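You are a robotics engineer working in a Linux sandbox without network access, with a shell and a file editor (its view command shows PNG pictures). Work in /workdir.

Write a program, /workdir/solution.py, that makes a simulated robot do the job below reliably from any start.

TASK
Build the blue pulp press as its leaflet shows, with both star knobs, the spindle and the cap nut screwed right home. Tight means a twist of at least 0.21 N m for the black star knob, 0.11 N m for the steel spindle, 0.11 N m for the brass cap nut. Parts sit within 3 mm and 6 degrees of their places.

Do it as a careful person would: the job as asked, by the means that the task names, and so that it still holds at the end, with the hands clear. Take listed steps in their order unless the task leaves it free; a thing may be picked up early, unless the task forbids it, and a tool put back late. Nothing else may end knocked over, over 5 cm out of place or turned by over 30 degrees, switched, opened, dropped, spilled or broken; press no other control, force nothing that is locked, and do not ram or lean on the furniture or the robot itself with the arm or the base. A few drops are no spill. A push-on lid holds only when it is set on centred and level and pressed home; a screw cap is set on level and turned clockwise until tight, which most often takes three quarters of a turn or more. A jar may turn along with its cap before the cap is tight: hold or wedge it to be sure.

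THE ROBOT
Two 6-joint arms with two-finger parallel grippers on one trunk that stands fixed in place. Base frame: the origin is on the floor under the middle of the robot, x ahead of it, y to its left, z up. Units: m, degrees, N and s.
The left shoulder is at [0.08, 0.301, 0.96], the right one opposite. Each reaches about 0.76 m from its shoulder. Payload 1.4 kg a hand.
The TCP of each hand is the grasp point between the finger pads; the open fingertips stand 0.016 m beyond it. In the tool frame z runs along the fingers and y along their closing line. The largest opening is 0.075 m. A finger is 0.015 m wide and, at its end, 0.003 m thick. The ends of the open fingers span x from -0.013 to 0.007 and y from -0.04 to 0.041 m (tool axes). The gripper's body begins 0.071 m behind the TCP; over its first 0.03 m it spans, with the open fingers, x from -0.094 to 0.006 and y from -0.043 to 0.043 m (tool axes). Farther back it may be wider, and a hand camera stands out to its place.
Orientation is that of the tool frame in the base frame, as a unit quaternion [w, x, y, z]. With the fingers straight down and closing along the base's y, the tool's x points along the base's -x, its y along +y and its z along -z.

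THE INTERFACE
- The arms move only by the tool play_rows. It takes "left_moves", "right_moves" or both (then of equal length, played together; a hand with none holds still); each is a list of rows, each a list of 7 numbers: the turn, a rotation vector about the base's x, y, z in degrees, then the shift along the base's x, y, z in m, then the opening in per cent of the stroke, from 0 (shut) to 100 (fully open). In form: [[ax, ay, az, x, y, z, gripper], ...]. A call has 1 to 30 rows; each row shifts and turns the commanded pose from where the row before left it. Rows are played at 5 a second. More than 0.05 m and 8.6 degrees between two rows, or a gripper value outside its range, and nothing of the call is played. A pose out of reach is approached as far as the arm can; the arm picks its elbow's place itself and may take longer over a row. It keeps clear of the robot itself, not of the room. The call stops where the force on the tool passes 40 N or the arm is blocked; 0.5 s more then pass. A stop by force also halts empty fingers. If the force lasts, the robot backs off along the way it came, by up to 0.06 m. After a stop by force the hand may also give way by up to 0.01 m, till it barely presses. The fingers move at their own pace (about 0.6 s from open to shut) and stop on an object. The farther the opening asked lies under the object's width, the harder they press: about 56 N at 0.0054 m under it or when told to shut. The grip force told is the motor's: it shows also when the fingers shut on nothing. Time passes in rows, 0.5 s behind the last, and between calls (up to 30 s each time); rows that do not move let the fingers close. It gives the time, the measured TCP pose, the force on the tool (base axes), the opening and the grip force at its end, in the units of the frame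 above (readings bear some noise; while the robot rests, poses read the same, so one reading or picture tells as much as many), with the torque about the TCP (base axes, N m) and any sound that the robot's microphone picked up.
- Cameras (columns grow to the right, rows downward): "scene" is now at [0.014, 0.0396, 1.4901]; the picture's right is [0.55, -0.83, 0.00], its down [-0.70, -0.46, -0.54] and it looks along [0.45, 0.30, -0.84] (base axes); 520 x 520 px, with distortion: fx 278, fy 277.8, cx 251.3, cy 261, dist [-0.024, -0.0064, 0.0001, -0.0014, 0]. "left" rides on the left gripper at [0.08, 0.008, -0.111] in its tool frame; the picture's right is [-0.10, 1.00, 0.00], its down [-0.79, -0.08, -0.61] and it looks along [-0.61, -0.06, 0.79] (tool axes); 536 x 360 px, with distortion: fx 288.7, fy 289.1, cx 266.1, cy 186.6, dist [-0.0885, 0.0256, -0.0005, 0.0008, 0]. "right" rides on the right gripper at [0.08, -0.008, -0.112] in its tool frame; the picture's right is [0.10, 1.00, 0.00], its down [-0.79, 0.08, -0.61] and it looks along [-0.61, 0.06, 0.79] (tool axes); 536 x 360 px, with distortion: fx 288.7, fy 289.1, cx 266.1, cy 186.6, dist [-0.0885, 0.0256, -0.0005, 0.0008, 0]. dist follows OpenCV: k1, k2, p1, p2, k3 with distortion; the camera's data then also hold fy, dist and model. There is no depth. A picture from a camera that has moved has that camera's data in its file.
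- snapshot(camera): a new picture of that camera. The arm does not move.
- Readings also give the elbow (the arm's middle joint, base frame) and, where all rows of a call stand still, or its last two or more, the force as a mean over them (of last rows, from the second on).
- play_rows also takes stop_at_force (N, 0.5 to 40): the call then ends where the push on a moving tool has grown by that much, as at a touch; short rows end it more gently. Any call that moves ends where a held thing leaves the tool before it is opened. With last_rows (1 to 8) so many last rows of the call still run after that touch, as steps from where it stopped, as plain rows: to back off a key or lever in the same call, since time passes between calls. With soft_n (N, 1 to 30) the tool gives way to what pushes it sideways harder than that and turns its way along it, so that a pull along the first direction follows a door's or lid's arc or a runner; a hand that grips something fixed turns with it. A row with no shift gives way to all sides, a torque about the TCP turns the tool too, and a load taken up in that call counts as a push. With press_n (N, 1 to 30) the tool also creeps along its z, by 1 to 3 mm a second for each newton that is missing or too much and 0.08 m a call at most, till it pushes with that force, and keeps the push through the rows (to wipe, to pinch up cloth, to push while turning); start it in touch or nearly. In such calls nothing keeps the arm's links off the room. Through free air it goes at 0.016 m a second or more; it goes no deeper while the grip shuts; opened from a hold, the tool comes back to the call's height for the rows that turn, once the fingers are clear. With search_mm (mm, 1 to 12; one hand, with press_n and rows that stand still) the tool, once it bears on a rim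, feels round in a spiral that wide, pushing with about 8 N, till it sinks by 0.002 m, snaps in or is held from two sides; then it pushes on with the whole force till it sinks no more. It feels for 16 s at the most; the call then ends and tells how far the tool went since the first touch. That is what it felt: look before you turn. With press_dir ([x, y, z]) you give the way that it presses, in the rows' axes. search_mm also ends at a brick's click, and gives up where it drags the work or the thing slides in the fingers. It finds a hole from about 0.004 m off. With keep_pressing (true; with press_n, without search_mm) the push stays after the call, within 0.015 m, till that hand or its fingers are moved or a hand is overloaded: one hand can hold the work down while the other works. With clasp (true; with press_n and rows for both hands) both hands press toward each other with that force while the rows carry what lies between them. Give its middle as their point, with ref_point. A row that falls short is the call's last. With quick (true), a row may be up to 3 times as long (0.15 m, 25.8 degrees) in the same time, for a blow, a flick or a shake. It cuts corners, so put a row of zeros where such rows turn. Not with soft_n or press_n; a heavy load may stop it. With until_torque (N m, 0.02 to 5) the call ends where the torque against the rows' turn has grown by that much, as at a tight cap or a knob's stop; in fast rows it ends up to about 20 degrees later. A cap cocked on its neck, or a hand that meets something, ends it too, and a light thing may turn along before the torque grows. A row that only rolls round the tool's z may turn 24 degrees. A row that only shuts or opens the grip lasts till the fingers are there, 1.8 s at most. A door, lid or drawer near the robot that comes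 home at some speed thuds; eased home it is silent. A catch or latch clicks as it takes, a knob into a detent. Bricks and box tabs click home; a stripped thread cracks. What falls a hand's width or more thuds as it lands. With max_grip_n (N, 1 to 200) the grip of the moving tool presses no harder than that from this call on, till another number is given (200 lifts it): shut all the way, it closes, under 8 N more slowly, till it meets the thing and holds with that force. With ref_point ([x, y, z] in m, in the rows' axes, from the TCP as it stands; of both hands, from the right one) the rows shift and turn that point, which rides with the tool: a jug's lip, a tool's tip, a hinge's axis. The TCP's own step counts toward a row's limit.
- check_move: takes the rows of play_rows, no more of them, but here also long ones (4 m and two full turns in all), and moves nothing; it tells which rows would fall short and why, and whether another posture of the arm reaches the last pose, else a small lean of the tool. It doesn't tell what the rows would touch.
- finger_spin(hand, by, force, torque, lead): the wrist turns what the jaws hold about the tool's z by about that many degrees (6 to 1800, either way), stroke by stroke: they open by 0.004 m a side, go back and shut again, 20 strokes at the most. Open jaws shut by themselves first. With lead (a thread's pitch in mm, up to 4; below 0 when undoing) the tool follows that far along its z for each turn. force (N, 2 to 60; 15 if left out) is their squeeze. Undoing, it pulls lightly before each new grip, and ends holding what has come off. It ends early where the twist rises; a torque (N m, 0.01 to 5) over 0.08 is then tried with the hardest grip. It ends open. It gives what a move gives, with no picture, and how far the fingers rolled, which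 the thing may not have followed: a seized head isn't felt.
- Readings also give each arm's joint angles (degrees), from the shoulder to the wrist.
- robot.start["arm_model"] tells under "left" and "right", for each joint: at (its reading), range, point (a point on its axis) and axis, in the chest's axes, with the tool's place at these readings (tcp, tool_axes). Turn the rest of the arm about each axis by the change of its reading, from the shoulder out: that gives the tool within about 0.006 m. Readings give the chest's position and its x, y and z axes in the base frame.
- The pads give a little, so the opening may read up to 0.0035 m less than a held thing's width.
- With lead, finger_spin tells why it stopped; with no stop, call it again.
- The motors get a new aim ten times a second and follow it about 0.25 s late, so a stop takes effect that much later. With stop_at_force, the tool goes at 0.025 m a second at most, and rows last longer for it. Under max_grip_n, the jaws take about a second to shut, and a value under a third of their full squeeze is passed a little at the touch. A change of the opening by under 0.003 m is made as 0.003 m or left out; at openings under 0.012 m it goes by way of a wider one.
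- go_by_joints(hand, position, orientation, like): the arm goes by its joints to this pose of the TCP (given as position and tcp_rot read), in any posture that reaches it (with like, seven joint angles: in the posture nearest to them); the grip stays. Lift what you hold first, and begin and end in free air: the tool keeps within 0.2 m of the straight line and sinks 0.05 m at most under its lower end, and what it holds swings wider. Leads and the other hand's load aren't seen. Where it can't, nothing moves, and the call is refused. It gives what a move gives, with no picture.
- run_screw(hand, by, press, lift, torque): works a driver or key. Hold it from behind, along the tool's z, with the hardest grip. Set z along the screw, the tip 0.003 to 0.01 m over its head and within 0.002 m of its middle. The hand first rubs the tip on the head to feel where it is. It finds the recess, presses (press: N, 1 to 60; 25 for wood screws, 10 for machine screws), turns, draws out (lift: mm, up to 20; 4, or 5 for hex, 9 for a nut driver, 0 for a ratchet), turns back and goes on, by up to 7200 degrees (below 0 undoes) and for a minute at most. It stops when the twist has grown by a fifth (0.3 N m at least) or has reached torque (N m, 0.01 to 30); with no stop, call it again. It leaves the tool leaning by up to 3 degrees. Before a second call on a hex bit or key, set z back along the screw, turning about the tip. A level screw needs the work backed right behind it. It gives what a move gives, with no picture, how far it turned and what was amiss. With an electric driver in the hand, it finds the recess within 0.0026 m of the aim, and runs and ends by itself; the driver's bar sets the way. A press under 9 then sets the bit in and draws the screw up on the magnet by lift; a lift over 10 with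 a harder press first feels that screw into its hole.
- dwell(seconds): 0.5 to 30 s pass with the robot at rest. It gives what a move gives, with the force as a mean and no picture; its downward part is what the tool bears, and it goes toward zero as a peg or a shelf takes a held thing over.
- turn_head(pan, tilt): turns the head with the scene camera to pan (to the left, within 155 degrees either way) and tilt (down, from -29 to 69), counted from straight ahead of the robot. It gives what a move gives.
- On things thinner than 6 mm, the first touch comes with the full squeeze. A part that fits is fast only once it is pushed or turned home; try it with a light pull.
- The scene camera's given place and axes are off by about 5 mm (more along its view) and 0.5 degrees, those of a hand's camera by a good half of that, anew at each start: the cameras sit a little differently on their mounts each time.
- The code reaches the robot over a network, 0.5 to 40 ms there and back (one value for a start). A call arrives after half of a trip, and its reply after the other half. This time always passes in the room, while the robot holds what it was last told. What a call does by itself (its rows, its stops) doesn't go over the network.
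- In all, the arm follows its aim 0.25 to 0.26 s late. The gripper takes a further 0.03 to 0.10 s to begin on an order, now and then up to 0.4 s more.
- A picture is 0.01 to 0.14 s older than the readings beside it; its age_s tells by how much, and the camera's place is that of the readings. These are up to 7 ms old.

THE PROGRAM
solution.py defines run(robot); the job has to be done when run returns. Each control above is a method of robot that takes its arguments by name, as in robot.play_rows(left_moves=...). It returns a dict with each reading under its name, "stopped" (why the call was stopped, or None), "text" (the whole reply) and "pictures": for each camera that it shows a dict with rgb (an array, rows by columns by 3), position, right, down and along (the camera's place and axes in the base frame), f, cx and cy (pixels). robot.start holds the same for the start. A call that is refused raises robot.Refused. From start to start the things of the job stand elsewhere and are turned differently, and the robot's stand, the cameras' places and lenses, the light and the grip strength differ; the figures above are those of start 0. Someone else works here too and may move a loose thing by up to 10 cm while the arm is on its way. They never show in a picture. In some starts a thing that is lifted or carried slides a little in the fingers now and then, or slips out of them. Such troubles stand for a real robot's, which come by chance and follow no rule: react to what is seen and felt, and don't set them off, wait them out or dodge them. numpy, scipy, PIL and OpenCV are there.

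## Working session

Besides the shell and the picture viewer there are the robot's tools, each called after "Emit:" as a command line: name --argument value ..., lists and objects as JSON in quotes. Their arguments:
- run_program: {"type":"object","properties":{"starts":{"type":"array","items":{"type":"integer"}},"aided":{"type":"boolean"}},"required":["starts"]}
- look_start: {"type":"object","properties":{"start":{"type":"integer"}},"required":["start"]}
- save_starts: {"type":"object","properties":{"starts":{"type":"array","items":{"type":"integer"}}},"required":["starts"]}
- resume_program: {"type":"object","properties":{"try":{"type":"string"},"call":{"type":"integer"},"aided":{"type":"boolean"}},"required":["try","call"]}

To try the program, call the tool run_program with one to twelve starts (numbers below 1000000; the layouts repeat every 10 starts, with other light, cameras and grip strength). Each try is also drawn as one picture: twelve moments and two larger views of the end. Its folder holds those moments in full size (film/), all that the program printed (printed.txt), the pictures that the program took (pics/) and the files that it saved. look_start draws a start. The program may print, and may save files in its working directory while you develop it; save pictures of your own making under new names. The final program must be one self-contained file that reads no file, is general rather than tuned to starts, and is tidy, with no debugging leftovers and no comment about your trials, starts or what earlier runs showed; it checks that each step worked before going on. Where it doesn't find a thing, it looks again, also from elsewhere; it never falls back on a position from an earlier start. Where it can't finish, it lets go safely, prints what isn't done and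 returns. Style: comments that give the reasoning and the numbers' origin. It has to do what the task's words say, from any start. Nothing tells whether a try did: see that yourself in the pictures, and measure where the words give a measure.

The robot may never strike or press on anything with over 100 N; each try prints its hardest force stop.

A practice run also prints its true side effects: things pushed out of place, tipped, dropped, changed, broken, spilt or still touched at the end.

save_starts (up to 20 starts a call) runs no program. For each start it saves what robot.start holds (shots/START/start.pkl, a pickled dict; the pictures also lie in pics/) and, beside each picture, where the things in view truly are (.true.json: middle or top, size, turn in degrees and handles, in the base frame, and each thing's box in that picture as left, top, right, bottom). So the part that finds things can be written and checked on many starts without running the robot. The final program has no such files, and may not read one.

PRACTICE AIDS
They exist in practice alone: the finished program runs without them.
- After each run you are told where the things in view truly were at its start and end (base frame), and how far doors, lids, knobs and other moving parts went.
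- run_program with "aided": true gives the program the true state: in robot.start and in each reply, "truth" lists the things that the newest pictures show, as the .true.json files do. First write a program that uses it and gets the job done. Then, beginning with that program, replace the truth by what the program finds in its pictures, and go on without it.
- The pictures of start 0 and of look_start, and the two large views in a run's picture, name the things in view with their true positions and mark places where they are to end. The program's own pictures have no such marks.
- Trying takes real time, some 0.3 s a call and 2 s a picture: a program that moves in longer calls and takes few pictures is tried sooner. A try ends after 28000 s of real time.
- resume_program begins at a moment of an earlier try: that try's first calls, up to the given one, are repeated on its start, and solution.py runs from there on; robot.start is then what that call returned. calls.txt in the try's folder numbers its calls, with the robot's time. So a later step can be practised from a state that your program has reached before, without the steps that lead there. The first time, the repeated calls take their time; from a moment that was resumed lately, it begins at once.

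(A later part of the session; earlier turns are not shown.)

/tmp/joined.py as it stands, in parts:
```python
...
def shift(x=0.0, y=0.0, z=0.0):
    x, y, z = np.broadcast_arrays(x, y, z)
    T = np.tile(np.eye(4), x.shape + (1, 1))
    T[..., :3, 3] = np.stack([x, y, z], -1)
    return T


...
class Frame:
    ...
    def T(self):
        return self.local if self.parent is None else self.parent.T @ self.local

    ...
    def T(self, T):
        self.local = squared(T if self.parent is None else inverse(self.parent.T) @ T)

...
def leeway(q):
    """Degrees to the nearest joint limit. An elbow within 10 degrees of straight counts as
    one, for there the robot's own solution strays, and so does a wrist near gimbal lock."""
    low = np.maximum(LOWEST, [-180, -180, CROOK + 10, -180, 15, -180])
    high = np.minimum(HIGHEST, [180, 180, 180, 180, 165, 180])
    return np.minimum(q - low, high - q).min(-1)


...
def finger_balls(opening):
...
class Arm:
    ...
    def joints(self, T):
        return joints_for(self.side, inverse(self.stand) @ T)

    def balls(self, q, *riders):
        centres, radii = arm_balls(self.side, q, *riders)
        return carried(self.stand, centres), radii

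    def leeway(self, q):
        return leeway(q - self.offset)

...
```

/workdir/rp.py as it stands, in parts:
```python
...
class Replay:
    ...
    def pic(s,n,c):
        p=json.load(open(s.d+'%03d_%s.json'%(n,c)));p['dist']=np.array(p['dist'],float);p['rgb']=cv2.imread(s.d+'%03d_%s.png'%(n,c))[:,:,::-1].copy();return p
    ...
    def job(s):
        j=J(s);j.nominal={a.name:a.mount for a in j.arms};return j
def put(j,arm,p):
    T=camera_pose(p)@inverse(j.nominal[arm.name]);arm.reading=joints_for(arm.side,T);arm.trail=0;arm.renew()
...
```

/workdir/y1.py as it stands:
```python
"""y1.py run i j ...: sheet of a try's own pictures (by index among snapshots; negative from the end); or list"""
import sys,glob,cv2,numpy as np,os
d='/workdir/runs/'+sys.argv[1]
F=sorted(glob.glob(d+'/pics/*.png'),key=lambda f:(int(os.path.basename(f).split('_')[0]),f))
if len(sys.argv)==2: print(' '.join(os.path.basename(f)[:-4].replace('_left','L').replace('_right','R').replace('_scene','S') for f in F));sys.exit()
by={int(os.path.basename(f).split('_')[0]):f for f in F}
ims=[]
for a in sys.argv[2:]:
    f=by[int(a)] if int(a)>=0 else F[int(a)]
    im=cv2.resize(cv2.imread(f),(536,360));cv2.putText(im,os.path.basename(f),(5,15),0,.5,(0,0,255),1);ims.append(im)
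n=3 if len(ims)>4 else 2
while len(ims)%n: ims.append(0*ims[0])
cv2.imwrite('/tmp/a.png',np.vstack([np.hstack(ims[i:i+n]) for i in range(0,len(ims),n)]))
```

Emit:
run_program --starts '[170,171,172,173,174,175,176,177,178,179]'

```text
start 170: the program ran to its end; ended at 3162 s after 1934 calls; force stops 0; side effects: none; picture: runs/033_start170/film.png
truly, at the start (base frame, m): steel juice dish middle [0.208, 0.415, 0.751], turned -49.0 degrees; white drain disc middle [0.268, 0.284, 0.747], turned -45.0 degrees; steel press basket middle [0.422, 0.522, 0.77], turned -129.0 degrees; wooden ram middle [0.294, 0.58, 0.77], turned 126.0 degrees; steel pillar middle [0.435, 0.216, 0.78], turned 61.0 degrees; steel pillar middle [0.475, 0.473, 0.78], turned -34.0 degrees; blue yoke middle [0.39, 0.174, 0.751], turned 125.0 degrees; red hand wheel middle [0.521, 0.064, 0.752], turned -29.0 degrees; black star knob middle [0.639, 0.194, 0.75], turned 64.0 degrees; black star knob middle [0.547, 0.185, 0.75], turned -79.0 degrees; steel spindle middle [0.571, 0.36, 0.755], turned 88.0 degrees; brass cap nut middle [0.647, 0.305, 0.75], turned 17.0 degrees; blue press base middle [0.389, 0.361, 0.828], turned -45.0 degrees; yellow bottle middle [0.102, 0.611, 0.78], turned -44.0 degrees; orange bottle middle [0.051, 0.56, 0.78], turned -58.0 degrees; wooden parts holder middle [0.52, 0.265, 0.763], turned -45.0 degrees
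truly, at the end (base frame, m): white drip cup middle [0.353, 0.324, 0.768], turned 54.0 degrees; steel juice dish middle [0.4, 0.371, 0.803], turned -44.0 degrees; steel press basket middle [0.409, 0.381, 0.826], turned -142.0 degrees; wooden ram middle [0.409, 0.382, 0.84], turned 95.0 degrees; steel pillar middle [0.464, 0.328, 0.842], turned 77.0 degrees; steel pillar middle [0.358, 0.435, 0.842], turned -4.0 degrees; blue yoke middle [0.41, 0.382, 0.893], turned 135.0 degrees; red hand wheel middle [0.41, 0.382, 0.936], turned 6.0 degrees; black star knob middle [0.464, 0.328, 0.91], turned 12.0 degrees; black star knob middle [0.358, 0.435, 0.91], turned -80.0 degrees; steel spindle middle [0.41, 0.382, 0.915], turned -180.0 degrees; brass cap nut middle [0.41, 0.382, 0.958], turned 66.0 degrees; blue press base middle [0.39, 0.361, 0.828], turned -45.0 degrees
The knob won't go in; trying again
The press is built.

start 171: the program ran to its end; ended at 662 s after 442 calls; force stops 0; side effects: none; picture: runs/033_start171/film.png
truly, at the start (base frame, m): white drip cup middle [0.524, 0.176, 0.756], turned -126.0 degrees; steel juice dish middle [0.348, 0.139, 0.751], turned -38.0 degrees; white drain disc middle [0.341, -0.029, 0.747], turned -80.0 degrees; steel press basket middle [0.488, 0.05, 0.77], turned -118.0 degrees; wooden ram middle [0.61, 0.119, 0.77], turned 91.0 degrees; steel pillar middle [0.632, -0.111, 0.78], turned 50.0 degrees; steel pillar middle [0.669, -0.431, 0.78], turned -2.0 degrees; blue yoke middle [0.32, -0.203, 0.751], turned 100.0 degrees; red hand wheel middle [0.376, -0.469, 0.752], turned -169.0 degrees; black star knob middle [0.388, -0.346, 0.75], turned -22.0 degrees; black star knob middle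 [0.617, -0.459, 0.75], turned -128.0 degrees; steel spindle middle [0.615, -0.276, 0.755], turned 53.0 degrees; brass cap nut middle [0.52, -0.344, 0.75], turned -54.0 degrees; wooden parts holder middle [0.511, -0.273, 0.763], turned -91.0 degrees; orange bottle middle [0.382, 0.26, 0.78], turned -103.0 degrees; blue press base middle [0.481, -0.12, 0.828], turned -90.0 degrees
truly, at the end (base frame, m): white drip cup middle [0.427, -0.12, 0.768], turned -162.0 degrees; steel juice dish middle [0.496, -0.119, 0.803], turned -90.0 degrees; steel press basket middle [0.51, -0.119, 0.826], turned -89.0 degrees; wooden ram middle [0.511, -0.12, 0.84], turned 61.0 degrees; steel pillar middle [0.509, -0.045, 0.842], turned 20.0 degrees; steel pillar middle [0.511, -0.195, 0.842], turned -3.0 degrees; blue yoke middle [0.32, -0.203, 0.751], turned 100.0 degrees; red hand wheel middle [0.376, -0.469, 0.752], turned -169.0 degrees; black star knob middle [0.388, -0.346, 0.75], turned -22.0 degrees; black star knob middle [0.617, -0.459, 0.75], turned -128.0 degrees; steel spindle middle [0.615, -0.276, 0.755], turned 53.0 degrees; brass cap nut middle [0.52, -0.344, 0.75], turned -54.0 degrees; blue press base middle [0.48, -0.12, 0.828], turned -90.0 degrees; wooden parts holder middle [0.511, -0.273, 0.763], turned -91.0 degrees; leaflet middle [0.789, -0.062, 0.873], turned -85.0 degrees; pink bottle middle [0.526, 0.26, 0.78], turned -75.0 degrees
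The right arm was hindered; trying again
The left arm was hindered; trying again
The left arm was hindered; trying again
The left arm was hindered; trying again
The left arm was hindered; trying again
The left arm was hindered; trying again
The left arm was hindered; trying again
The left arm was hindered; trying again
The left arm was hindered; trying again
The left arm was hindered; trying again
The left arm was hindered; trying again
The left arm was hindered; trying again
Gave up: the left arm was hindered
While clearing away: the left arm was hindered
While clearing away: the left arm was hindered
While clearing away: the left arm was hindered
Not done: pillar, yoke, knob, knob, spindle, wheel, nut

start 172: the program ran to its end; ended at 3356 s after 1795 calls; force stops 0; side effects: none; picture: runs/033_start172/film.png
truly, at the start (base frame, m): white drip cup middle [0.532, 0.23, 0.756], turned 104.0 degrees; steel juice dish middle [0.408, 0.15, 0.751], turned -176.0 degrees; white drain disc middle [0.369, -0.002, 0.747], turned 88.0 degrees; steel press basket middle [0.513, 0.135, 0.77], turned -82.0 degrees; wooden ram middle [0.627, 0.131, 0.77], turned 153.0 degrees; steel pillar middle [0.533, -0.422, 0.78], turned -94.0 degrees; steel pillar middle [0.614, -0.318, 0.78], turned -168.0 degrees; blue yoke middle [0.395, -0.187, 0.751], turned -83.0 degrees; red hand wheel middle [0.423, -0.383, 0.752], turned 37.0 degrees; black star knob middle [0.476, -0.293, 0.75], turned 96.0 degrees; black star knob middle [0.537, -0.294, 0.75], turned -72.0 degrees; steel spindle middle [0.74, -0.087, 0.754], turned 140.0 degrees; brass cap nut middle [0.61, -0.364, 0.75], turned 51.0 degrees; orange bottle middle [0.432, 0.31, 0.78], turned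 -103.0 degrees; yellow bottle middle [0.504, 0.31, 0.78], turned -89.0 degrees; green bottle middle [0.396, 0.374, 0.78], turned -110.0 degrees
truly, at the end (base frame, m): white drip cup middle [0.478, -0.071, 0.768], turned 60.0 degrees; steel juice dish middle [0.545, -0.07, 0.803], turned -90.0 degrees; steel press basket middle [0.561, -0.07, 0.826], turned -135.0 degrees; wooden ram middle [0.561, -0.07, 0.84], turned 152.0 degrees; steel pillar middle [0.56, -0.145, 0.842], turned -22.0 degrees; steel pillar middle [0.56, 0.005, 0.842], turned -110.0 degrees; blue yoke middle [0.561, -0.07, 0.893], turned -90.0 degrees; red hand wheel middle [0.561, -0.07, 0.936], turned 125.0 degrees; black star knob middle [0.56, 0.005, 0.91], turned 117.0 degrees; black star knob middle [0.56, -0.145, 0.91], turned 19.0 degrees; steel spindle middle [0.561, -0.07, 0.915], turned 97.0 degrees; brass cap nut middle [0.561, -0.07, 0.958], turned 95.0 degrees; green bottle middle [0.396, 0.374, 0.78], turned -110.0 degrees; orange bottle middle [0.432, 0.31, 0.78], turned -103.0 degrees
truly, parts that move: brown carton right top flap turns from 90 (shut) to 0 (open) degrees: -0 at the start, -0 to -0 on the way, -0 at the end; brown carton back top flap turns from 90 (shut) to 0 (open) degrees: 0 at the start, 0 to 0 on the way, 0 at the end
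The spindle is not where it was; trying again
The press is built.

start 173: the program ran to its end; ended at 2559 s after 1339 calls; force stops 0; side effects: none; picture: runs/033_start173/film.png
truly, at the start (base frame, m): white drip cup middle [0.509, 0.188, 0.756], turned -80.0 degrees; steel juice dish middle [0.394, 0.116, 0.751], turned -161.0 degrees; white drain disc middle [0.34, -0.103, 0.747], turned -6.0 degrees; steel press basket middle [0.524, 0.086, 0.77], turned -90.0 degrees; wooden ram middle [0.626, 0.243, 0.77], turned -139.0 degrees; steel pillar middle [0.349, -0.176, 0.78], turned -95.0 degrees; steel pillar middle [0.61, -0.304, 0.78], turned 170.0 degrees; blue yoke middle [0.353, -0.386, 0.751], turned -87.0 degrees; red hand wheel middle [0.661, -0.38, 0.752], turned -15.0 degrees; black star knob middle [0.412, -0.342, 0.75], turned -84.0 degrees; black star knob middle [0.497, -0.388, 0.75], turned -163.0 degrees; steel spindle middle [0.522, -0.238, 0.762], turned 27.0 degrees; brass cap nut middle [0.48, -0.458, 0.75], turned -127.0 degrees; green bottle middle [0.346, 0.374, 0.78], turned -110.0 degrees; orange bottle middle [0.382, 0.31, 0.78], turned -103.0 degrees; purple bottle middle [0.418, 0.374, 0.78], turned -96.0 degrees
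truly, at the end (base frame, m): white drip cup middle [0.428, -0.071, 0.768], turned -80.0 degrees; steel juice dish middle [0.495, -0.07, 0.803], turned -90.0 degrees; steel press basket middle [0.51, -0.071, 0.826], turned -22.0 degrees; wooden ram middle [0.51, -0.071, 0.84], turned 159.0 degrees; steel pillar middle [0.511, 0.005, 0.842], turned -44.0 degrees; steel pillar middle [0.51, -0.146, 0.842], turned -161.0 degrees; blue yoke middle [0.51, -0.069, 0.893], turned 90.0 degrees; red hand wheel middle [0.509, -0.07, 0.936], turned 7.0 degrees; black star knob middle [0.51, 0.005, 0.91], turned 10.0 degrees; black star knob middle [0.51, -0.145, 0.91], turned -48.0 degrees; steel spindle middle [0.51, -0.069, 0.915], turned 92.0 degrees; brass cap nut middle [0.51, -0.069, 0.958], turned -32.0 degrees; green bottle middle [0.346, 0.374, 0.78], turned -110.0 degrees; orange bottle middle [0.382, 0.31, 0.78], turned -103.0 degrees; purple bottle middle [0.418, 0.374, 0.78], turned -96.0 degrees; yellow bottle middle [0.454, 0.31, 0.78], turned -89.0 degrees
The dish is not where it was; trying again
The press is built.

start 174: the program ran to its end; ended at 2449 s after 1341 calls; force stops 0; side effects: none; picture: runs/033_start174/film.png
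truly, at the start (base frame, m): white drip cup middle [0.674, 0.211, 0.756], turned 176.0 degrees; steel juice dish middle [0.354, 0.253, 0.751], turned -7.0 degrees; white drain disc middle [0.393, 0.135, 0.747], turned -108.0 degrees; steel press basket middle [0.499, 0.167, 0.77], turned -115.0 degrees; wooden ram middle [0.623, 0.124, 0.77], turned -59.0 degrees; steel pillar middle [0.375, -0.267, 0.78], turned -172.0 degrees; steel pillar middle [0.54, -0.283, 0.78], turned 89.0 degrees; blue yoke middle [0.353, -0.122, 0.751], turned -93.0 degrees; red hand wheel middle [0.378, -0.354, 0.752], turned 112.0 degrees; black star knob middle [0.467, -0.241, 0.75], turned -179.0 degrees; black star knob middle [0.573, -0.385, 0.75], turned -144.0 degrees; steel spindle middle [0.628, -0.234, 0.755], turned 86.0 degrees; brass cap nut middle [0.634, -0.331, 0.75], turned -14.0 degrees; wooden parts holder middle [0.505, -0.18, 0.763], turned -90.0 degrees; blue press base middle [0.481, -0.02, 0.828], turned -90.0 degrees; orange bottle middle [0.382, 0.36, 0.78], turned -103.0 degrees
truly, at the end (base frame, m): white drip cup middle [0.429, -0.019, 0.768], turned -153.0 degrees; steel juice dish middle [0.495, -0.019, 0.803], turned -89.0 degrees; steel press basket middle [0.509, -0.019, 0.826], turned -75.0 degrees; wooden ram middle [0.508, -0.019, 0.84], turned -72.0 degrees; steel pillar middle [0.509, 0.055, 0.842], turned -97.0 degrees; steel pillar middle [0.509, -0.095, 0.842], turned 163.0 degrees; blue yoke middle [0.51, -0.019, 0.893], turned -90.0 degrees; red hand wheel middle [0.51, -0.019, 0.936], turned -158.0 degrees; black star knob middle [0.51, 0.055, 0.91], turned 165.0 degrees; black star knob middle [0.51, -0.095, 0.91], turned -66.0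 degrees; steel spindle middle [0.51, -0.019, 0.915], turned 77.0 degrees; brass cap nut middle [0.51, -0.019, 0.958], turned 40.0 degrees; orange bottle middle [0.382, 0.36, 0.78], turned -103.0 degrees; green bottle middle [0.346, 0.424, 0.78], turned -110.0 degrees; purple bottle middle [0.418, 0.424, 0.78], turned -96.0 degrees; yellow bottle middle [0.454, 0.36, 0.78], turned -89.0 degrees
The press is built.

start 175: the program ran to its end; ended at 2598 s after 1410 calls; force stops 0; side effects: none; picture: runs/033_start175/film.png
truly, at the start (base frame, m): white drip cup middle [0.451, 0.283, 0.756], turned 4.0 degrees; steel juice dish middle [0.402, 0.171, 0.751], turned 62.0 degrees; white drain disc middle [0.33, 0.027, 0.747], turned -89.0 degrees; steel press basket middle [0.582, 0.152, 0.77], turned -3.0 degrees; wooden ram middle [0.608, 0.273, 0.77], turned -44.0 degrees; steel pillar middle [0.402, -0.148, 0.78], turned -43.0 degrees; steel pillar middle [0.627, -0.054, 0.78], turned -95.0 degrees; blue yoke middle [0.335, -0.122, 0.751], turned -83.0 degrees; red hand wheel middle [0.369, -0.343, 0.752], turned -61.0 degrees; black star knob middle [0.458, -0.258, 0.75], turned 3.0 degrees; black star knob middle [0.53, -0.29, 0.75], turned 30.0 degrees; steel spindle middle [0.63, -0.213, 0.755], turned -85.0 degrees; brass cap nut middle [0.538, -0.375, 0.75], turned 37.0 degrees; wooden parts holder middle [0.505, -0.18, 0.763], turned -90.0 degrees; blue press base middle [0.481, -0.02, 0.828], turned -90.0 degrees; orange bottle middle [0.382, 0.36, 0.78], turned -103.0 degrees
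truly, at the end (base frame, m): white drip cup middle [0.429, -0.02, 0.768], turned -18.0 degrees; steel juice dish middle [0.496, -0.02, 0.803], turned -88.0 degrees; steel press basket middle [0.509, -0.019, 0.826], turned 31.0 degrees; wooden ram middle [0.511, -0.02, 0.84], turned -95.0 degrees; steel pillar middle [0.51, -0.095, 0.842], turned 2.0 degrees; steel pillar middle [0.509, 0.055, 0.842], turned -95.0 degrees; blue yoke middle [0.511, -0.02, 0.893], turned -90.0 degrees; red hand wheel middle [0.51, -0.021, 0.936], turned 25.0 degrees; black star knob middle [0.51, 0.055, 0.91], turned 92.0 degrees; black star knob middle [0.51, -0.095, 0.91], turned 111.0 degrees; steel spindle middle [0.511, -0.02, 0.915], turned -166.0 degrees; brass cap nut middle [0.511, -0.02, 0.958], turned 138.0 degrees; green bottle middle [0.346, 0.424, 0.78], turned -110.0 degrees; orange bottle middle [0.382, 0.36, 0.78], turned -103.0 degrees; purple bottle middle [0.418, 0.424, 0.78], turned -96.0 degrees; yellow bottle middle [0.454, 0.36, 0.78], turned -89.0 degrees
The fingers missed the dish; trying again
There is less room round the spindle than it seemed; trying again
The fingers don't get round the spindle; trying again
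The fingers don't get round the spindle; trying again
The press is built.

start 176: the program ran to its end; ended at 2549 s after 1418 calls; force stops 0; side effects: none; picture: runs/033_start176/film.png
truly, at the start (base frame, m): white drip cup middle [0.401, 0.273, 0.756], turned -165.0 degrees; steel juice dish middle [0.397, 0.395, 0.751], turned 168.0 degrees; white drain disc middle [0.327, 0.187, 0.747], turned -89.0 degrees; steel press basket middle [0.511, 0.287, 0.77], turned -93.0 degrees; wooden ram middle [0.535, 0.427, 0.77], turned -176.0 degrees; steel pillar middle [0.647, 0.128, 0.78], turned -80.0 degrees; steel pillar middle [0.346, -0.144, 0.78], turned -25.0 degrees; blue yoke middle [0.346, 0.008, 0.751], turned -92.0 degrees; red hand wheel middle [0.6, -0.221, 0.752], turned -80.0 degrees; black star knob middle [0.403, -0.233, 0.75], turned 136.0 degrees; black star knob middle [0.566, -0.134, 0.75], turned -120.0 degrees; steel spindle middle [0.635, -0.06, 0.755], turned 172.0 degrees; brass cap nut middle [0.642, -0.129, 0.75], turned 169.0 degrees; blue press base middle [0.481, 0.13, 0.828], turned -90.0 degrees; wooden parts holder middle [0.463, -0.041, 0.763], turned -81.0 degrees; orange bottle middle [0.382, 0.51, 0.78], turned -103.0 degrees
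truly, at the end (base frame, m): white drip cup middle [0.428, 0.131, 0.768], turned -104.0 degrees; steel juice dish middle [0.496, 0.13, 0.803], turned -90.0 degrees; steel press basket middle [0.509, 0.13, 0.826], turned -108.0 degrees; wooden ram middle [0.51, 0.13, 0.84], turned 123.0 degrees; steel pillar middle [0.511, 0.205, 0.842], turned -73.0 degrees; steel pillar middle [0.509, 0.055, 0.842], turned 29.0 degrees; blue yoke middle [0.51, 0.13, 0.893], turned -90.0 degrees; red hand wheel middle [0.51, 0.13, 0.936], turned -17.0 degrees; black star knob middle [0.51, 0.055, 0.91], turned 111.0 degrees; black star knob middle [0.51, 0.205, 0.91], turned -158.0 degrees; steel spindle middle [0.51, 0.13, 0.915], turned -120.0 degrees; brass cap nut middle [0.51, 0.13, 0.958], turned -163.0 degrees
The spindle sits askew; trying again
The press is built.

start 177: the program ran to its end; ended at 2514 s after 1360 calls; force stops 0; side effects: none; picture: runs/033_start177/film.png
truly, at the start (base frame, m): white drip cup middle [0.656, 0.257, 0.756], turned 130.0 degrees; steel juice dish middle [0.338, 0.242, 0.751], turned -132.0 degrees; white drain disc middle [0.345, 0.086, 0.747], turned -115.0 degrees; steel press basket middle [0.476, 0.185, 0.77], turned -167.0 degrees; wooden ram middle [0.512, 0.308, 0.77], turned 81.0 degrees; steel pillar middle [0.503, -0.17, 0.78], turned 39.0 degrees; steel pillar middle [0.597, 0.052, 0.78], turned -100.0 degrees; blue yoke middle [0.329, -0.063, 0.751], turned -91.0 degrees; red hand wheel middle [0.364, -0.28, 0.752], turned -97.0 degrees; black star knob middle [0.468, -0.343, 0.75], turned -132.0 degrees; black star knob middle [0.488, -0.278, 0.75], turned -18.0 degrees; steel spindle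 middle [0.608, -0.123, 0.755], turned -104.0 degrees; brass cap nut middle [0.485, -0.216, 0.75], turned 117.0 degrees; green bottle middle [0.346, 0.474, 0.78], turned -110.0 degrees; orange bottle middle [0.382, 0.41, 0.78], turned -103.0 degrees; purple bottle middle [0.418, 0.474, 0.78], turned -96.0 degrees
truly, at the end (base frame, m): white drip cup middle [0.427, 0.03, 0.768], turned 131.0 degrees; steel juice dish middle [0.495, 0.03, 0.803], turned -90.0 degrees; steel press basket middle [0.508, 0.03, 0.826], turned -135.0 degrees; wooden ram middle [0.509, 0.03, 0.84], turned 23.0 degrees; steel pillar middle [0.51, -0.045, 0.842], turned 107.0 degrees; steel pillar middle [0.51, 0.105, 0.842], turned -84.0 degrees; blue yoke middle [0.51, 0.03, 0.893], turned -90.0 degrees; red hand wheel middle [0.509, 0.03, 0.936], turned -18.0 degrees; black star knob middle [0.51, -0.045, 0.91], turned -28.0 degrees; black star knob middle [0.51, 0.105, 0.91], turned 50.0 degrees; steel spindle middle [0.51, 0.03, 0.915], turned -89.0 degrees; brass cap nut middle [0.51, 0.03, 0.958], turned 149.0 degrees; orange bottle middle [0.382, 0.41, 0.78], turned -103.0 degrees; green bottle middle [0.346, 0.474, 0.78], turned -110.0 degrees
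The left arm stopped in row 6 (left hand): the held thing left the tool; the commanded pose is now the measured one; trying again
The right arm stopped in row 6 (right hand): the held thing left the tool; the commanded pose is now the measured one; trying again
The press is built.

start 178: the program ran to its end; ended at 2539 s after 1380 calls; force stops 0; side effects: none; picture: runs/033_start178/film.png
truly, at the start (base frame, m): white drip cup middle [0.582, 0.022, 0.756], turned 13.0 degrees; steel juice dish middle [0.399, 0.115, 0.751], turned 80.0 degrees; white drain disc middle [0.388, 0.001, 0.747], turned -82.0 degrees; steel press basket middle [0.538, 0.128, 0.77], turned 45.0 degrees; wooden ram middle [0.691, 0.187, 0.77], turned -34.0 degrees; steel pillar middle [0.418, -0.176, 0.78], turned -103.0 degrees; steel pillar middle [0.355, -0.125, 0.78], turned 2.0 degrees; blue yoke middle [0.358, -0.315, 0.751], turned 83.0 degrees; red hand wheel middle [0.464, -0.47, 0.752], turned -127.0 degrees; black star knob middle [0.483, -0.368, 0.75], turned -20.0 degrees; black star knob middle [0.447, -0.289, 0.75], turned 84.0 degrees; steel spindle middle [0.661, -0.271, 0.755], turned -5.0 degrees; green bottle middle [0.396, 0.324, 0.78], turned -110.0 degrees; brown carton back bottom flap middle [0.414, 0.48, 0.751], turned to 0.0 degrees (shut 90.0, open 0.0); purple bottle middle [0.468, 0.324, 0.78], turned -96.0 degrees; orange bottle middle [0.432, 0.26, 0.78], turned -103.0 degrees
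truly, at the end (base frame, m): white drip cup middle [0.477, -0.119, 0.768], turned 4.0 degrees; steel juice dish middle [0.545, -0.12, 0.803], turned -89.0 degrees; steel press basket middle [0.559, -0.121, 0.826], turned -6.0 degrees; wooden ram middle [0.559, -0.122, 0.84], turned -78.0 degrees; steel pillar middle [0.56, -0.195, 0.842], turned -52.0 degrees; steel pillar middle [0.559, -0.045, 0.842], turned 46.0 degrees; blue yoke middle [0.56, -0.12, 0.893], turned 90.0 degrees; red hand wheel middle [0.56, -0.119, 0.936], turned -31.0 degrees; black star knob middle [0.56, -0.195, 0.91], turned 80.0 degrees; black star knob middle [0.56, -0.045, 0.91], turned 169.0 degrees; steel spindle middle [0.56, -0.12, 0.915], turned 157.0 degrees; brass cap nut middle [0.56, -0.12, 0.958], turned -108.0 degrees; green bottle middle [0.396, 0.324, 0.78], turned -110.0 degrees; orange bottle middle [0.432, 0.26, 0.78], turned -103.0 degrees; purple bottle middle [0.468, 0.324, 0.78], turned -96.0 degrees
truly, parts that move: brown carton back bottom flap turns from 90 (shut) to 0 (open) degrees: 0 at the start, 0 to 0 on the way, 0 at the end
The spindle is not where it was; trying again
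The press is built.

start 179: the program ran to its end; ended at 2710 s after 1473 calls; force stops 0; side effects: none; picture: runs/033_start179/film.png
truly, at the start (base frame, m): white drip cup middle [0.505, 0.437, 0.756], turned -136.0 degrees; steel juice dish middle [0.265, 0.357, 0.751], turned -67.0 degrees; white drain disc middle [0.307, 0.243, 0.747], turned -42.0 degrees; steel press basket middle [0.378, 0.435, 0.77], turned -45.0 degrees; wooden ram middle [0.34, 0.568, 0.77], turned -36.0 degrees; steel pillar middle [0.444, 0.048, 0.78], turned 75.0 degrees; steel pillar middle [0.328, 0.172, 0.78], turned -39.0 degrees; blue yoke middle [0.443, 0.13, 0.751], turned -41.0 degrees; red hand wheel middle [0.783, 0.228, 0.752], turned -94.0 degrees; black star knob middle [0.688, 0.064, 0.75], turned 40.0 degrees; black star knob middle [0.658, 0.298, 0.75], turned -43.0 degrees; steel spindle middle [0.551, 0.193, 0.754], turned -105.0 degrees; brass cap nut middle [0.617, 0.109, 0.75], turned -79.0 degrees; blue press base middle [0.46, 0.29, 0.828], turned -45.0 degrees; purple bottle middle [0.102, 0.56, 0.78], turned -51.0 degrees; green bottle middle [0.051, 0.509, 0.78], turned -65.0 degrees
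truly, at the end (base frame, m): white drip cup middle [0.423, 0.254, 0.768], turned -40.0 degrees; steel juice dish middle [0.471, 0.302, 0.803], turned -48.0 degrees; steel press basket middle [0.482, 0.311, 0.826], turned -90.0 degrees; wooden ram middle [0.483, 0.312, 0.84], turned -59.0 degrees; steel pillar middle [0.533, 0.258, 0.842], turned 121.0 degrees; steel pillar middle [0.428, 0.365, 0.842], turned -9.0 degrees; blue yoke middle [0.481, 0.312, 0.893], turned -46.0 degrees; red hand wheel middle [0.48, 0.311, 0.936], turned -102.0 degrees; black star knob middle [0.534, 0.258, 0.91], turned 12.0 degrees; black star knob middle [0.428, 0.364, 0.91], turned -66.0 degrees; steel spindle middle [0.481, 0.312, 0.915], turned 135.0 degrees; brass cap nut middle [0.481, 0.312, 0.958], turned -33.0 degrees; orange bottle middle [0.122, 0.489, 0.78], turned -58.0 degrees
The basket is not where it was; trying again
The press is built.
```

```bash
cd /workdir; ls runs/033_start171; sed -n '385,442p' runs/033_start171/calls.txt | cut -c1-330
```

```text
calls.txt
film
film.png
pics
printed.txt
solution.py
385 608.2 s play_rows
386 610.7 s play_rows
387 610.7 s snapshot
388 615.4 s play_rows
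389 617.5 s play_rows
390 617.6 s snapshot
391 618.7 s go_by_joints
392 624.0 s play_rows
393 624.8 s play_rows
394 624.8 s snapshot
395 624.9 s snapshot
396 627.4 s play_rows
397 628.1 s play_rows
398 628.9 s play_rows
399 628.9 s snapshot
400 628.9 s snapshot
401 632.5 s play_rows
402 636.4 s play_rows
403 637.1 s play_rows
404 637.9 s play_rows
405 638.6 s play_rows
406 639.4 s play_rows
407 640.1 s play_rows
408 640.9 s play_rows
409 641.6 s play_rows
410 642.3 s play_rows
411 643.1 s play_rows
412 643.8 s play_rows
413 644.6 s play_rows
414 645.3 s play_rows
415 646.1 s play_rows
416 646.8 s play_rows
417 647.6 s play_rows
418 648.3 s play_rows
419 649.1 s play_rows
420 650.0 s play_rows
421 652.9 s play_rows
422 655.6 s play_rows
423 658.4 s play_rows
424 659.1 s go_by_joints
425 662.4 s play_rows
```

View /workdir/runs/033_start171/film.png

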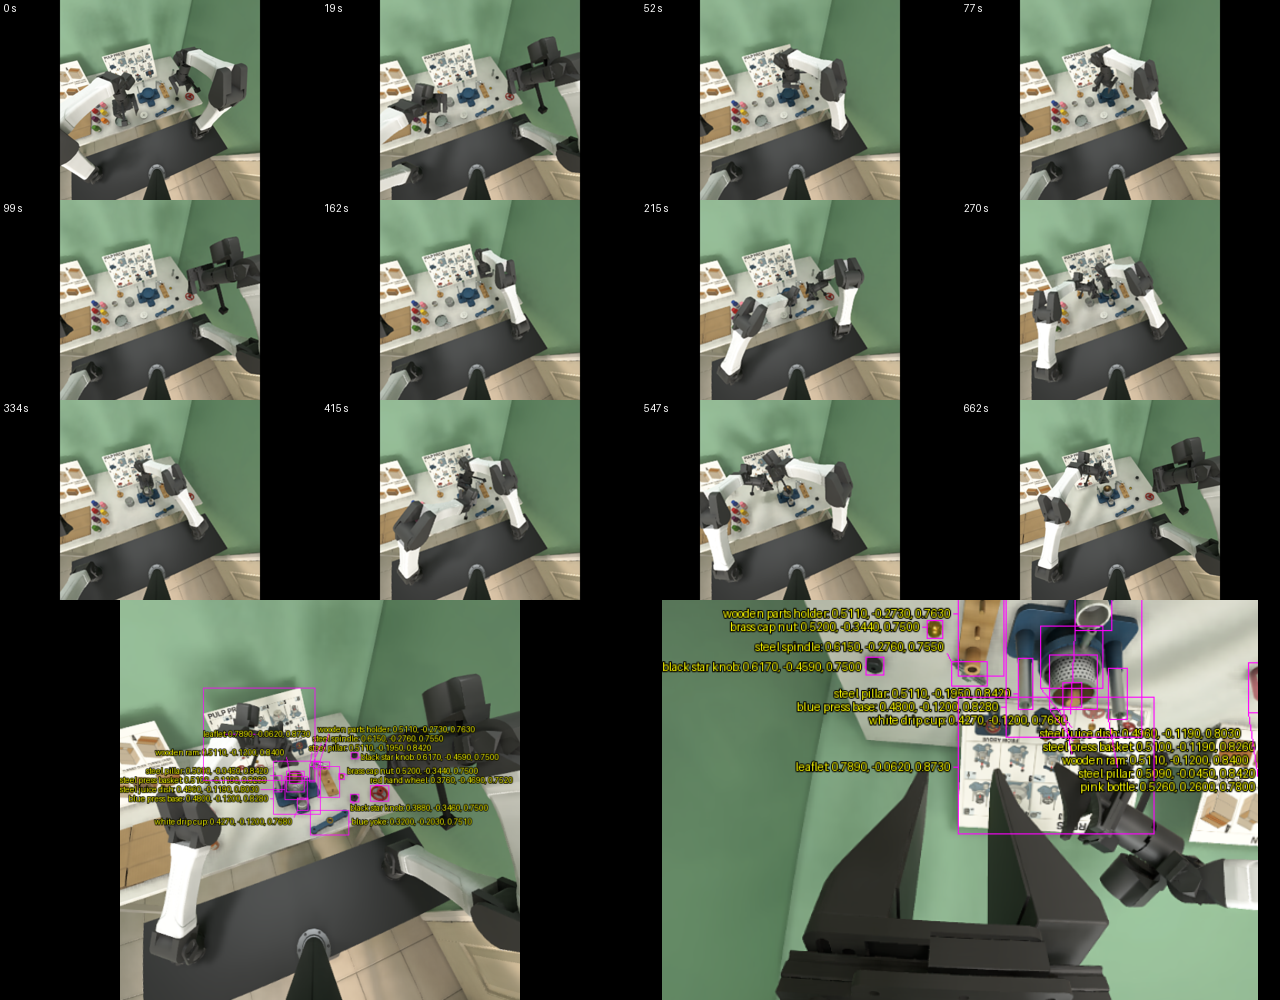

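```bash
cd /workdir && cat runs/033_start171/printed.txt | head -5; python3 y1.py 033_start171 | tr ' ' '\n' | tail -12 | tr '\n' ' '; ls runs/033_start171/film; ls shots | tr '\n' ' '; cat runs/033_start171/pics/000_left.json | head -c 1500
```

```text
The right arm was hindered; trying again
The left arm was hindered; trying again
The left arm was hindered; trying again
The left arm was hindered; trying again
The left arm was hindered; trying again
393R 394L 408R 409L 416R 418R 431R 434R 438R 439L 443R 444L 00_0s.png
01_19s.png
02_52s.png
03_77s.png
04_99s.png
05_162s.png
06_215s.png
07_270s.png
08_334s.png
09_415s.png
10_547s.png
11_662s.png
0 1 10 11 12 13 14 15 151 155 156 157 158 16 17 18 19 2 3 4 5 6 7 8 9 {"position": [0.1882, 0.0552, 1.0811], "right": [0.1151, 0.9933, -0.0002], "down": [0.7767, -0.0898, 0.6234], "along": [0.6192, -0.0719, -0.7819], "f": 288.7, "cx": 266.1, "cy": 186.6, "fy": 289.1, "dist": [-0.0885, 0.0256, -0.0005, 0.0008, 0], "model": "radial", "age_s": 0.025}
```

Emit:
save_starts --starts '[170,171,175,176]'

```text
shots/170: start.pkl, pics/000_scene.true.json, pics/000_right.true.json, pics/000_left.true.json
shots/171: start.pkl, pics/000_scene.true.json, pics/000_right.true.json, pics/000_left.true.json
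shots/175: start.pkl, pics/000_scene.true.json, pics/000_right.true.json, pics/000_left.true.json
shots/176: start.pkl, pics/000_scene.true.json, pics/000_right.true.json, pics/000_left.true.json
```

```bash
cd /workdir && cat > z1.py <<'E'
from rp import *
R=Replay('033',171);j=R.job()
for n,c in R.F[-10:]:
    a=j.arms[c=='right'];put(j,a,R.pic(n,c));print(n,c,a.reading.round(1),leeway(a.reading).round(1),a.hand.T[:3,3].round(3))
E
python3 z1.py; python3 y1.py 033_start171 438 439 443 444; tail -30 runs/033_start171/calls.txt | head -3; grep -c . runs/033_start171/calls.txt; head -12 runs/033_start171/calls.txt
```

```text
408 right [ 32.1  25.3  91.1  18.8 100.8  12.8] 64.2 [ 0.51 -0.04  0.94]
409 left [ 21.4  44.1  71.4  31.4  31.8 -51.9] 16.8 [ 0.51 -0.01  0.92]
416 right [-11.9  54.3  57.9  22.8  92.    2. ] 34.2 [ 0.67 -0.43  0.88]
418 right [-11.8  55.4  63.4  15.7  91.9   2. ] 39.6 [ 0.67 -0.43  0.84]
431 right [-11.9  54.8  63.2  16.9  92.    2.3] 39.5 [ 0.67 -0.43  0.85]
434 right [ 19.9  13.2  96.2  30.  113.2  26. ] 51.8 [ 0.5  -0.19  0.99]
438 right [ 19.8  13.3  96.3  29.9 113.1  26. ] 51.9 [ 0.5  -0.19  0.99]
439 left [ 33.1  57.4  47.6  28.5  41.5 -35. ] 23.8 [ 0.52 -0.13  0.93]
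443 right [ 19.   14.1  96.3  29.6 112.2  26. ] 52.8 [ 0.51 -0.19  0.98]
444 left [ 33.1  57.3  47.8  28.4  41.5 -35. ] 24.0 [ 0.52 -0.13  0.93]
396 627.4 s play_rows
397 628.1 s play_rows
398 628.9 s play_rows
425
1 0.8 s go_by_joints
2 3.7 s play_rows
3 4.4 s go_by_joints
4 6.7 s play_rows
5 6.7 s snapshot
6 9.6 s go_by_joints
7 13.9 s play_rows
8 13.9 s snapshot
9 15.0 s go_by_joints
10 19.1 s play_rows
11 19.2 s snapshot
12 20.3 s go_by_joints
```

View /tmp/a.png

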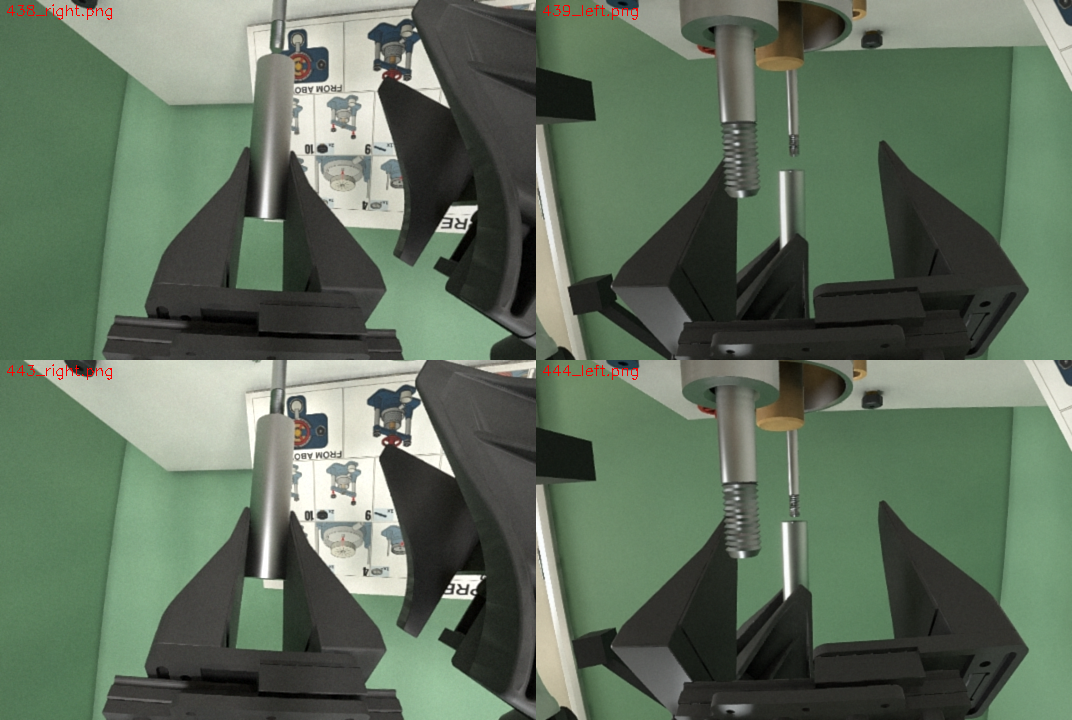

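```bash
cd /workdir && cat >> z1.py <<'E'
l,r=j.arms;r.opening=.019;l.opening=.075
for d in (0,.03,.06,.09,.118):
    C,Rr=r.balls(r.joints(shift(z=-d)@r.hand.T),finger_balls(.019));P,p=l.balls(l.q,finger_balls(.075))
    D=cdist(P,C)-Rr-p[:,None];i,k=np.unravel_index(D.argmin(),D.shape);print(d,(D.min()*1e3).round(),i,k,len(P))
E
python3 z1.py | tail -5
cat > solution.py <<'E'
def run(robot):
    def show(tag,r): print(tag,r.get('stopped'),'|',' / '.join(l for l in r['text'].split('\n') if not l.startswith(('left_','right_','chest','head'))),r.get('left_position'),r.get('right_position'),r.get('right_grip_width'),flush=True)
    show('start',robot.start);r=robot.start
    def tryit(tag,f,**k):
        try: x=f(**k);show(tag,x);return x
        except robot.Refused as e: print(tag,'REFUSED',e)
    def rows(v,g,n=6): return [[0,0,0,*[a/n for a in v],g]]*n+[[0]*6+[g]]*3
    tryit('rebase R',robot.go_by_joints,hand='right',position=r['right_position'],orientation=r['right_tcp_rot'],like=r['right_joint angles'])
    tryit('rebase L',robot.go_by_joints,hand='left',position=r['left_position'],orientation=r['left_tcp_rot'],like=r['left_joint angles'])
    tryit('left still',robot.play_rows,left_moves=rows((0,0,0),100,1))
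    tryit('left up',robot.play_rows,left_moves=rows((0,0,.04),100))
    tryit('right up',robot.play_rows,right_moves=rows((0,0,.04),0))
    tryit('right up',robot.play_rows,right_moves=rows((0,0,.08),0))
    tryit('left up',robot.play_rows,left_moves=rows((0,0,.02),100))
E
```

```text
0 31.0 94 17 102
0.03 20.0 86 17 102
0.06 12.0 70 17 102
0.09 5.0 54 17 102
0.118 -2.0 42 21 102
```

Emit:
resume_program --try "033_start171" --call 402 --aided true

```text
start 171: the program ran to its end; ended at 647 s after 7 calls; force stops 0; side effects: pp pillar1 is still touched; picture: runs/035_start171/film.png
truly, at the start (base frame, m): white drip cup middle [0.524, 0.176, 0.756], turned -126.0 degrees; steel juice dish middle [0.348, 0.139, 0.751], turned -38.0 degrees; white drain disc middle [0.341, -0.029, 0.747], turned -80.0 degrees; steel press basket middle [0.488, 0.05, 0.77], turned -118.0 degrees; wooden ram middle [0.61, 0.119, 0.77], turned 91.0 degrees; steel pillar middle [0.632, -0.111, 0.78], turned 50.0 degrees; steel pillar middle [0.669, -0.431, 0.78], turned -2.0 degrees; blue yoke middle [0.32, -0.203, 0.751], turned 100.0 degrees; red hand wheel middle [0.376, -0.469, 0.752], turned -169.0 degrees; black star knob middle [0.388, -0.346, 0.75], turned -22.0 degrees; black star knob middle [0.617, -0.459, 0.75], turned -128.0 degrees; steel spindle middle [0.615, -0.276, 0.755], turned 53.0 degrees; brass cap nut middle [0.52, -0.344, 0.75], turned -54.0 degrees; wooden parts holder middle [0.511, -0.273, 0.763], turned -91.0 degrees; orange bottle middle [0.382, 0.26, 0.78], turned -103.0 degrees; blue press base middle [0.481, -0.12, 0.828], turned -90.0 degrees
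truly, at the end (base frame, m): white drip cup middle [0.427, -0.12, 0.768], turned -162.0 degrees; steel juice dish middle [0.496, -0.119, 0.803], turned -90.0 degrees; white drain disc middle [0.511, -0.119, 0.803], turned -87.0 degrees; steel press basket middle [0.51, -0.119, 0.826], turned -89.0 degrees; wooden ram middle [0.511, -0.12, 0.84], turned 61.0 degrees; steel pillar middle [0.509, -0.045, 0.842], turned 20.0 degrees; steel pillar middle [0.508, -0.195, 0.956], turned -1.0 degrees; blue yoke middle [0.32, -0.203, 0.751], turned 100.0 degrees; red hand wheel middle [0.376, -0.469, 0.752], turned -169.0 degrees; black star knob middle [0.388, -0.346, 0.75], turned -22.0 degrees; black star knob middle [0.617, -0.459, 0.75], turned -128.0 degrees; steel spindle middle [0.615, -0.276, 0.755], turned 53.0 degrees; brass cap nut middle [0.52, -0.344, 0.75], turned -54.0 degrees; blue press base middle [0.48, -0.12, 0.828], turned -90.0 degrees; wooden parts holder middle [0.511, -0.273, 0.763], turned -91.0 degrees; leaflet middle [0.789, -0.062, 0.873], turned -85.0 degrees
start None | t: 636.4 / right hand out of reach, approached as far as the arm can: row 17 (row 17: the arm would meet the other arm; short by 0.003 m and 0.0 degrees) / right joints allow a turn about the tool's z of: [90.0, 0.0] [0.518, -0.1275, 0.9316] [0.5053, -0.1912, 0.8761] 0.019
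rebase R None | t: 637.1 [0.5181, -0.1275, 0.9317] [0.5056, -0.1918, 0.8767] 0.019
rebase L None | t: 637.8 [0.5185, -0.1273, 0.9317] [0.5056, -0.1919, 0.8767] 0.019
left still None | t: 639.1 / left joints allow a turn about the tool's z of: [80.0, -100.0] [0.5185, -0.1273, 0.9316] [0.5056, -0.1919, 0.8767] 0.019
left up None | t: 640.5 / left hand out of reach, approached as far as the arm can: row 4 (row 4: the arm would meet the other arm; short by 0.004 m and 0.0 degrees) / left joints allow a turn about the tool's z of: [30.0, 0.0] [0.5186, -0.1267, 0.9518] [0.5056, -0.1919, 0.8767] 0.019
right up None | t: 642.8 / right joints allow a turn about the tool's z of: [90.0, -20.0] [0.518, -0.127, 0.9524] [0.5059, -0.1922, 0.9001] 0.019
right up None | t: 645.1 / right joints allow a turn about the tool's z of: [90.0, -150.0] [0.5181, -0.1271, 0.9528] [0.5052, -0.1922, 0.9781] 0.019
left up None | t: 647.4 / left joints allow a turn about the tool's z of: [80.0, -10.0] [0.5182, -0.1269, 0.9849] [0.5049, -0.1924, 0.9784] 0.019
```

```bash
cd /workdir && cp old/solution_033.py solution.py
```

```text
(no output)
```

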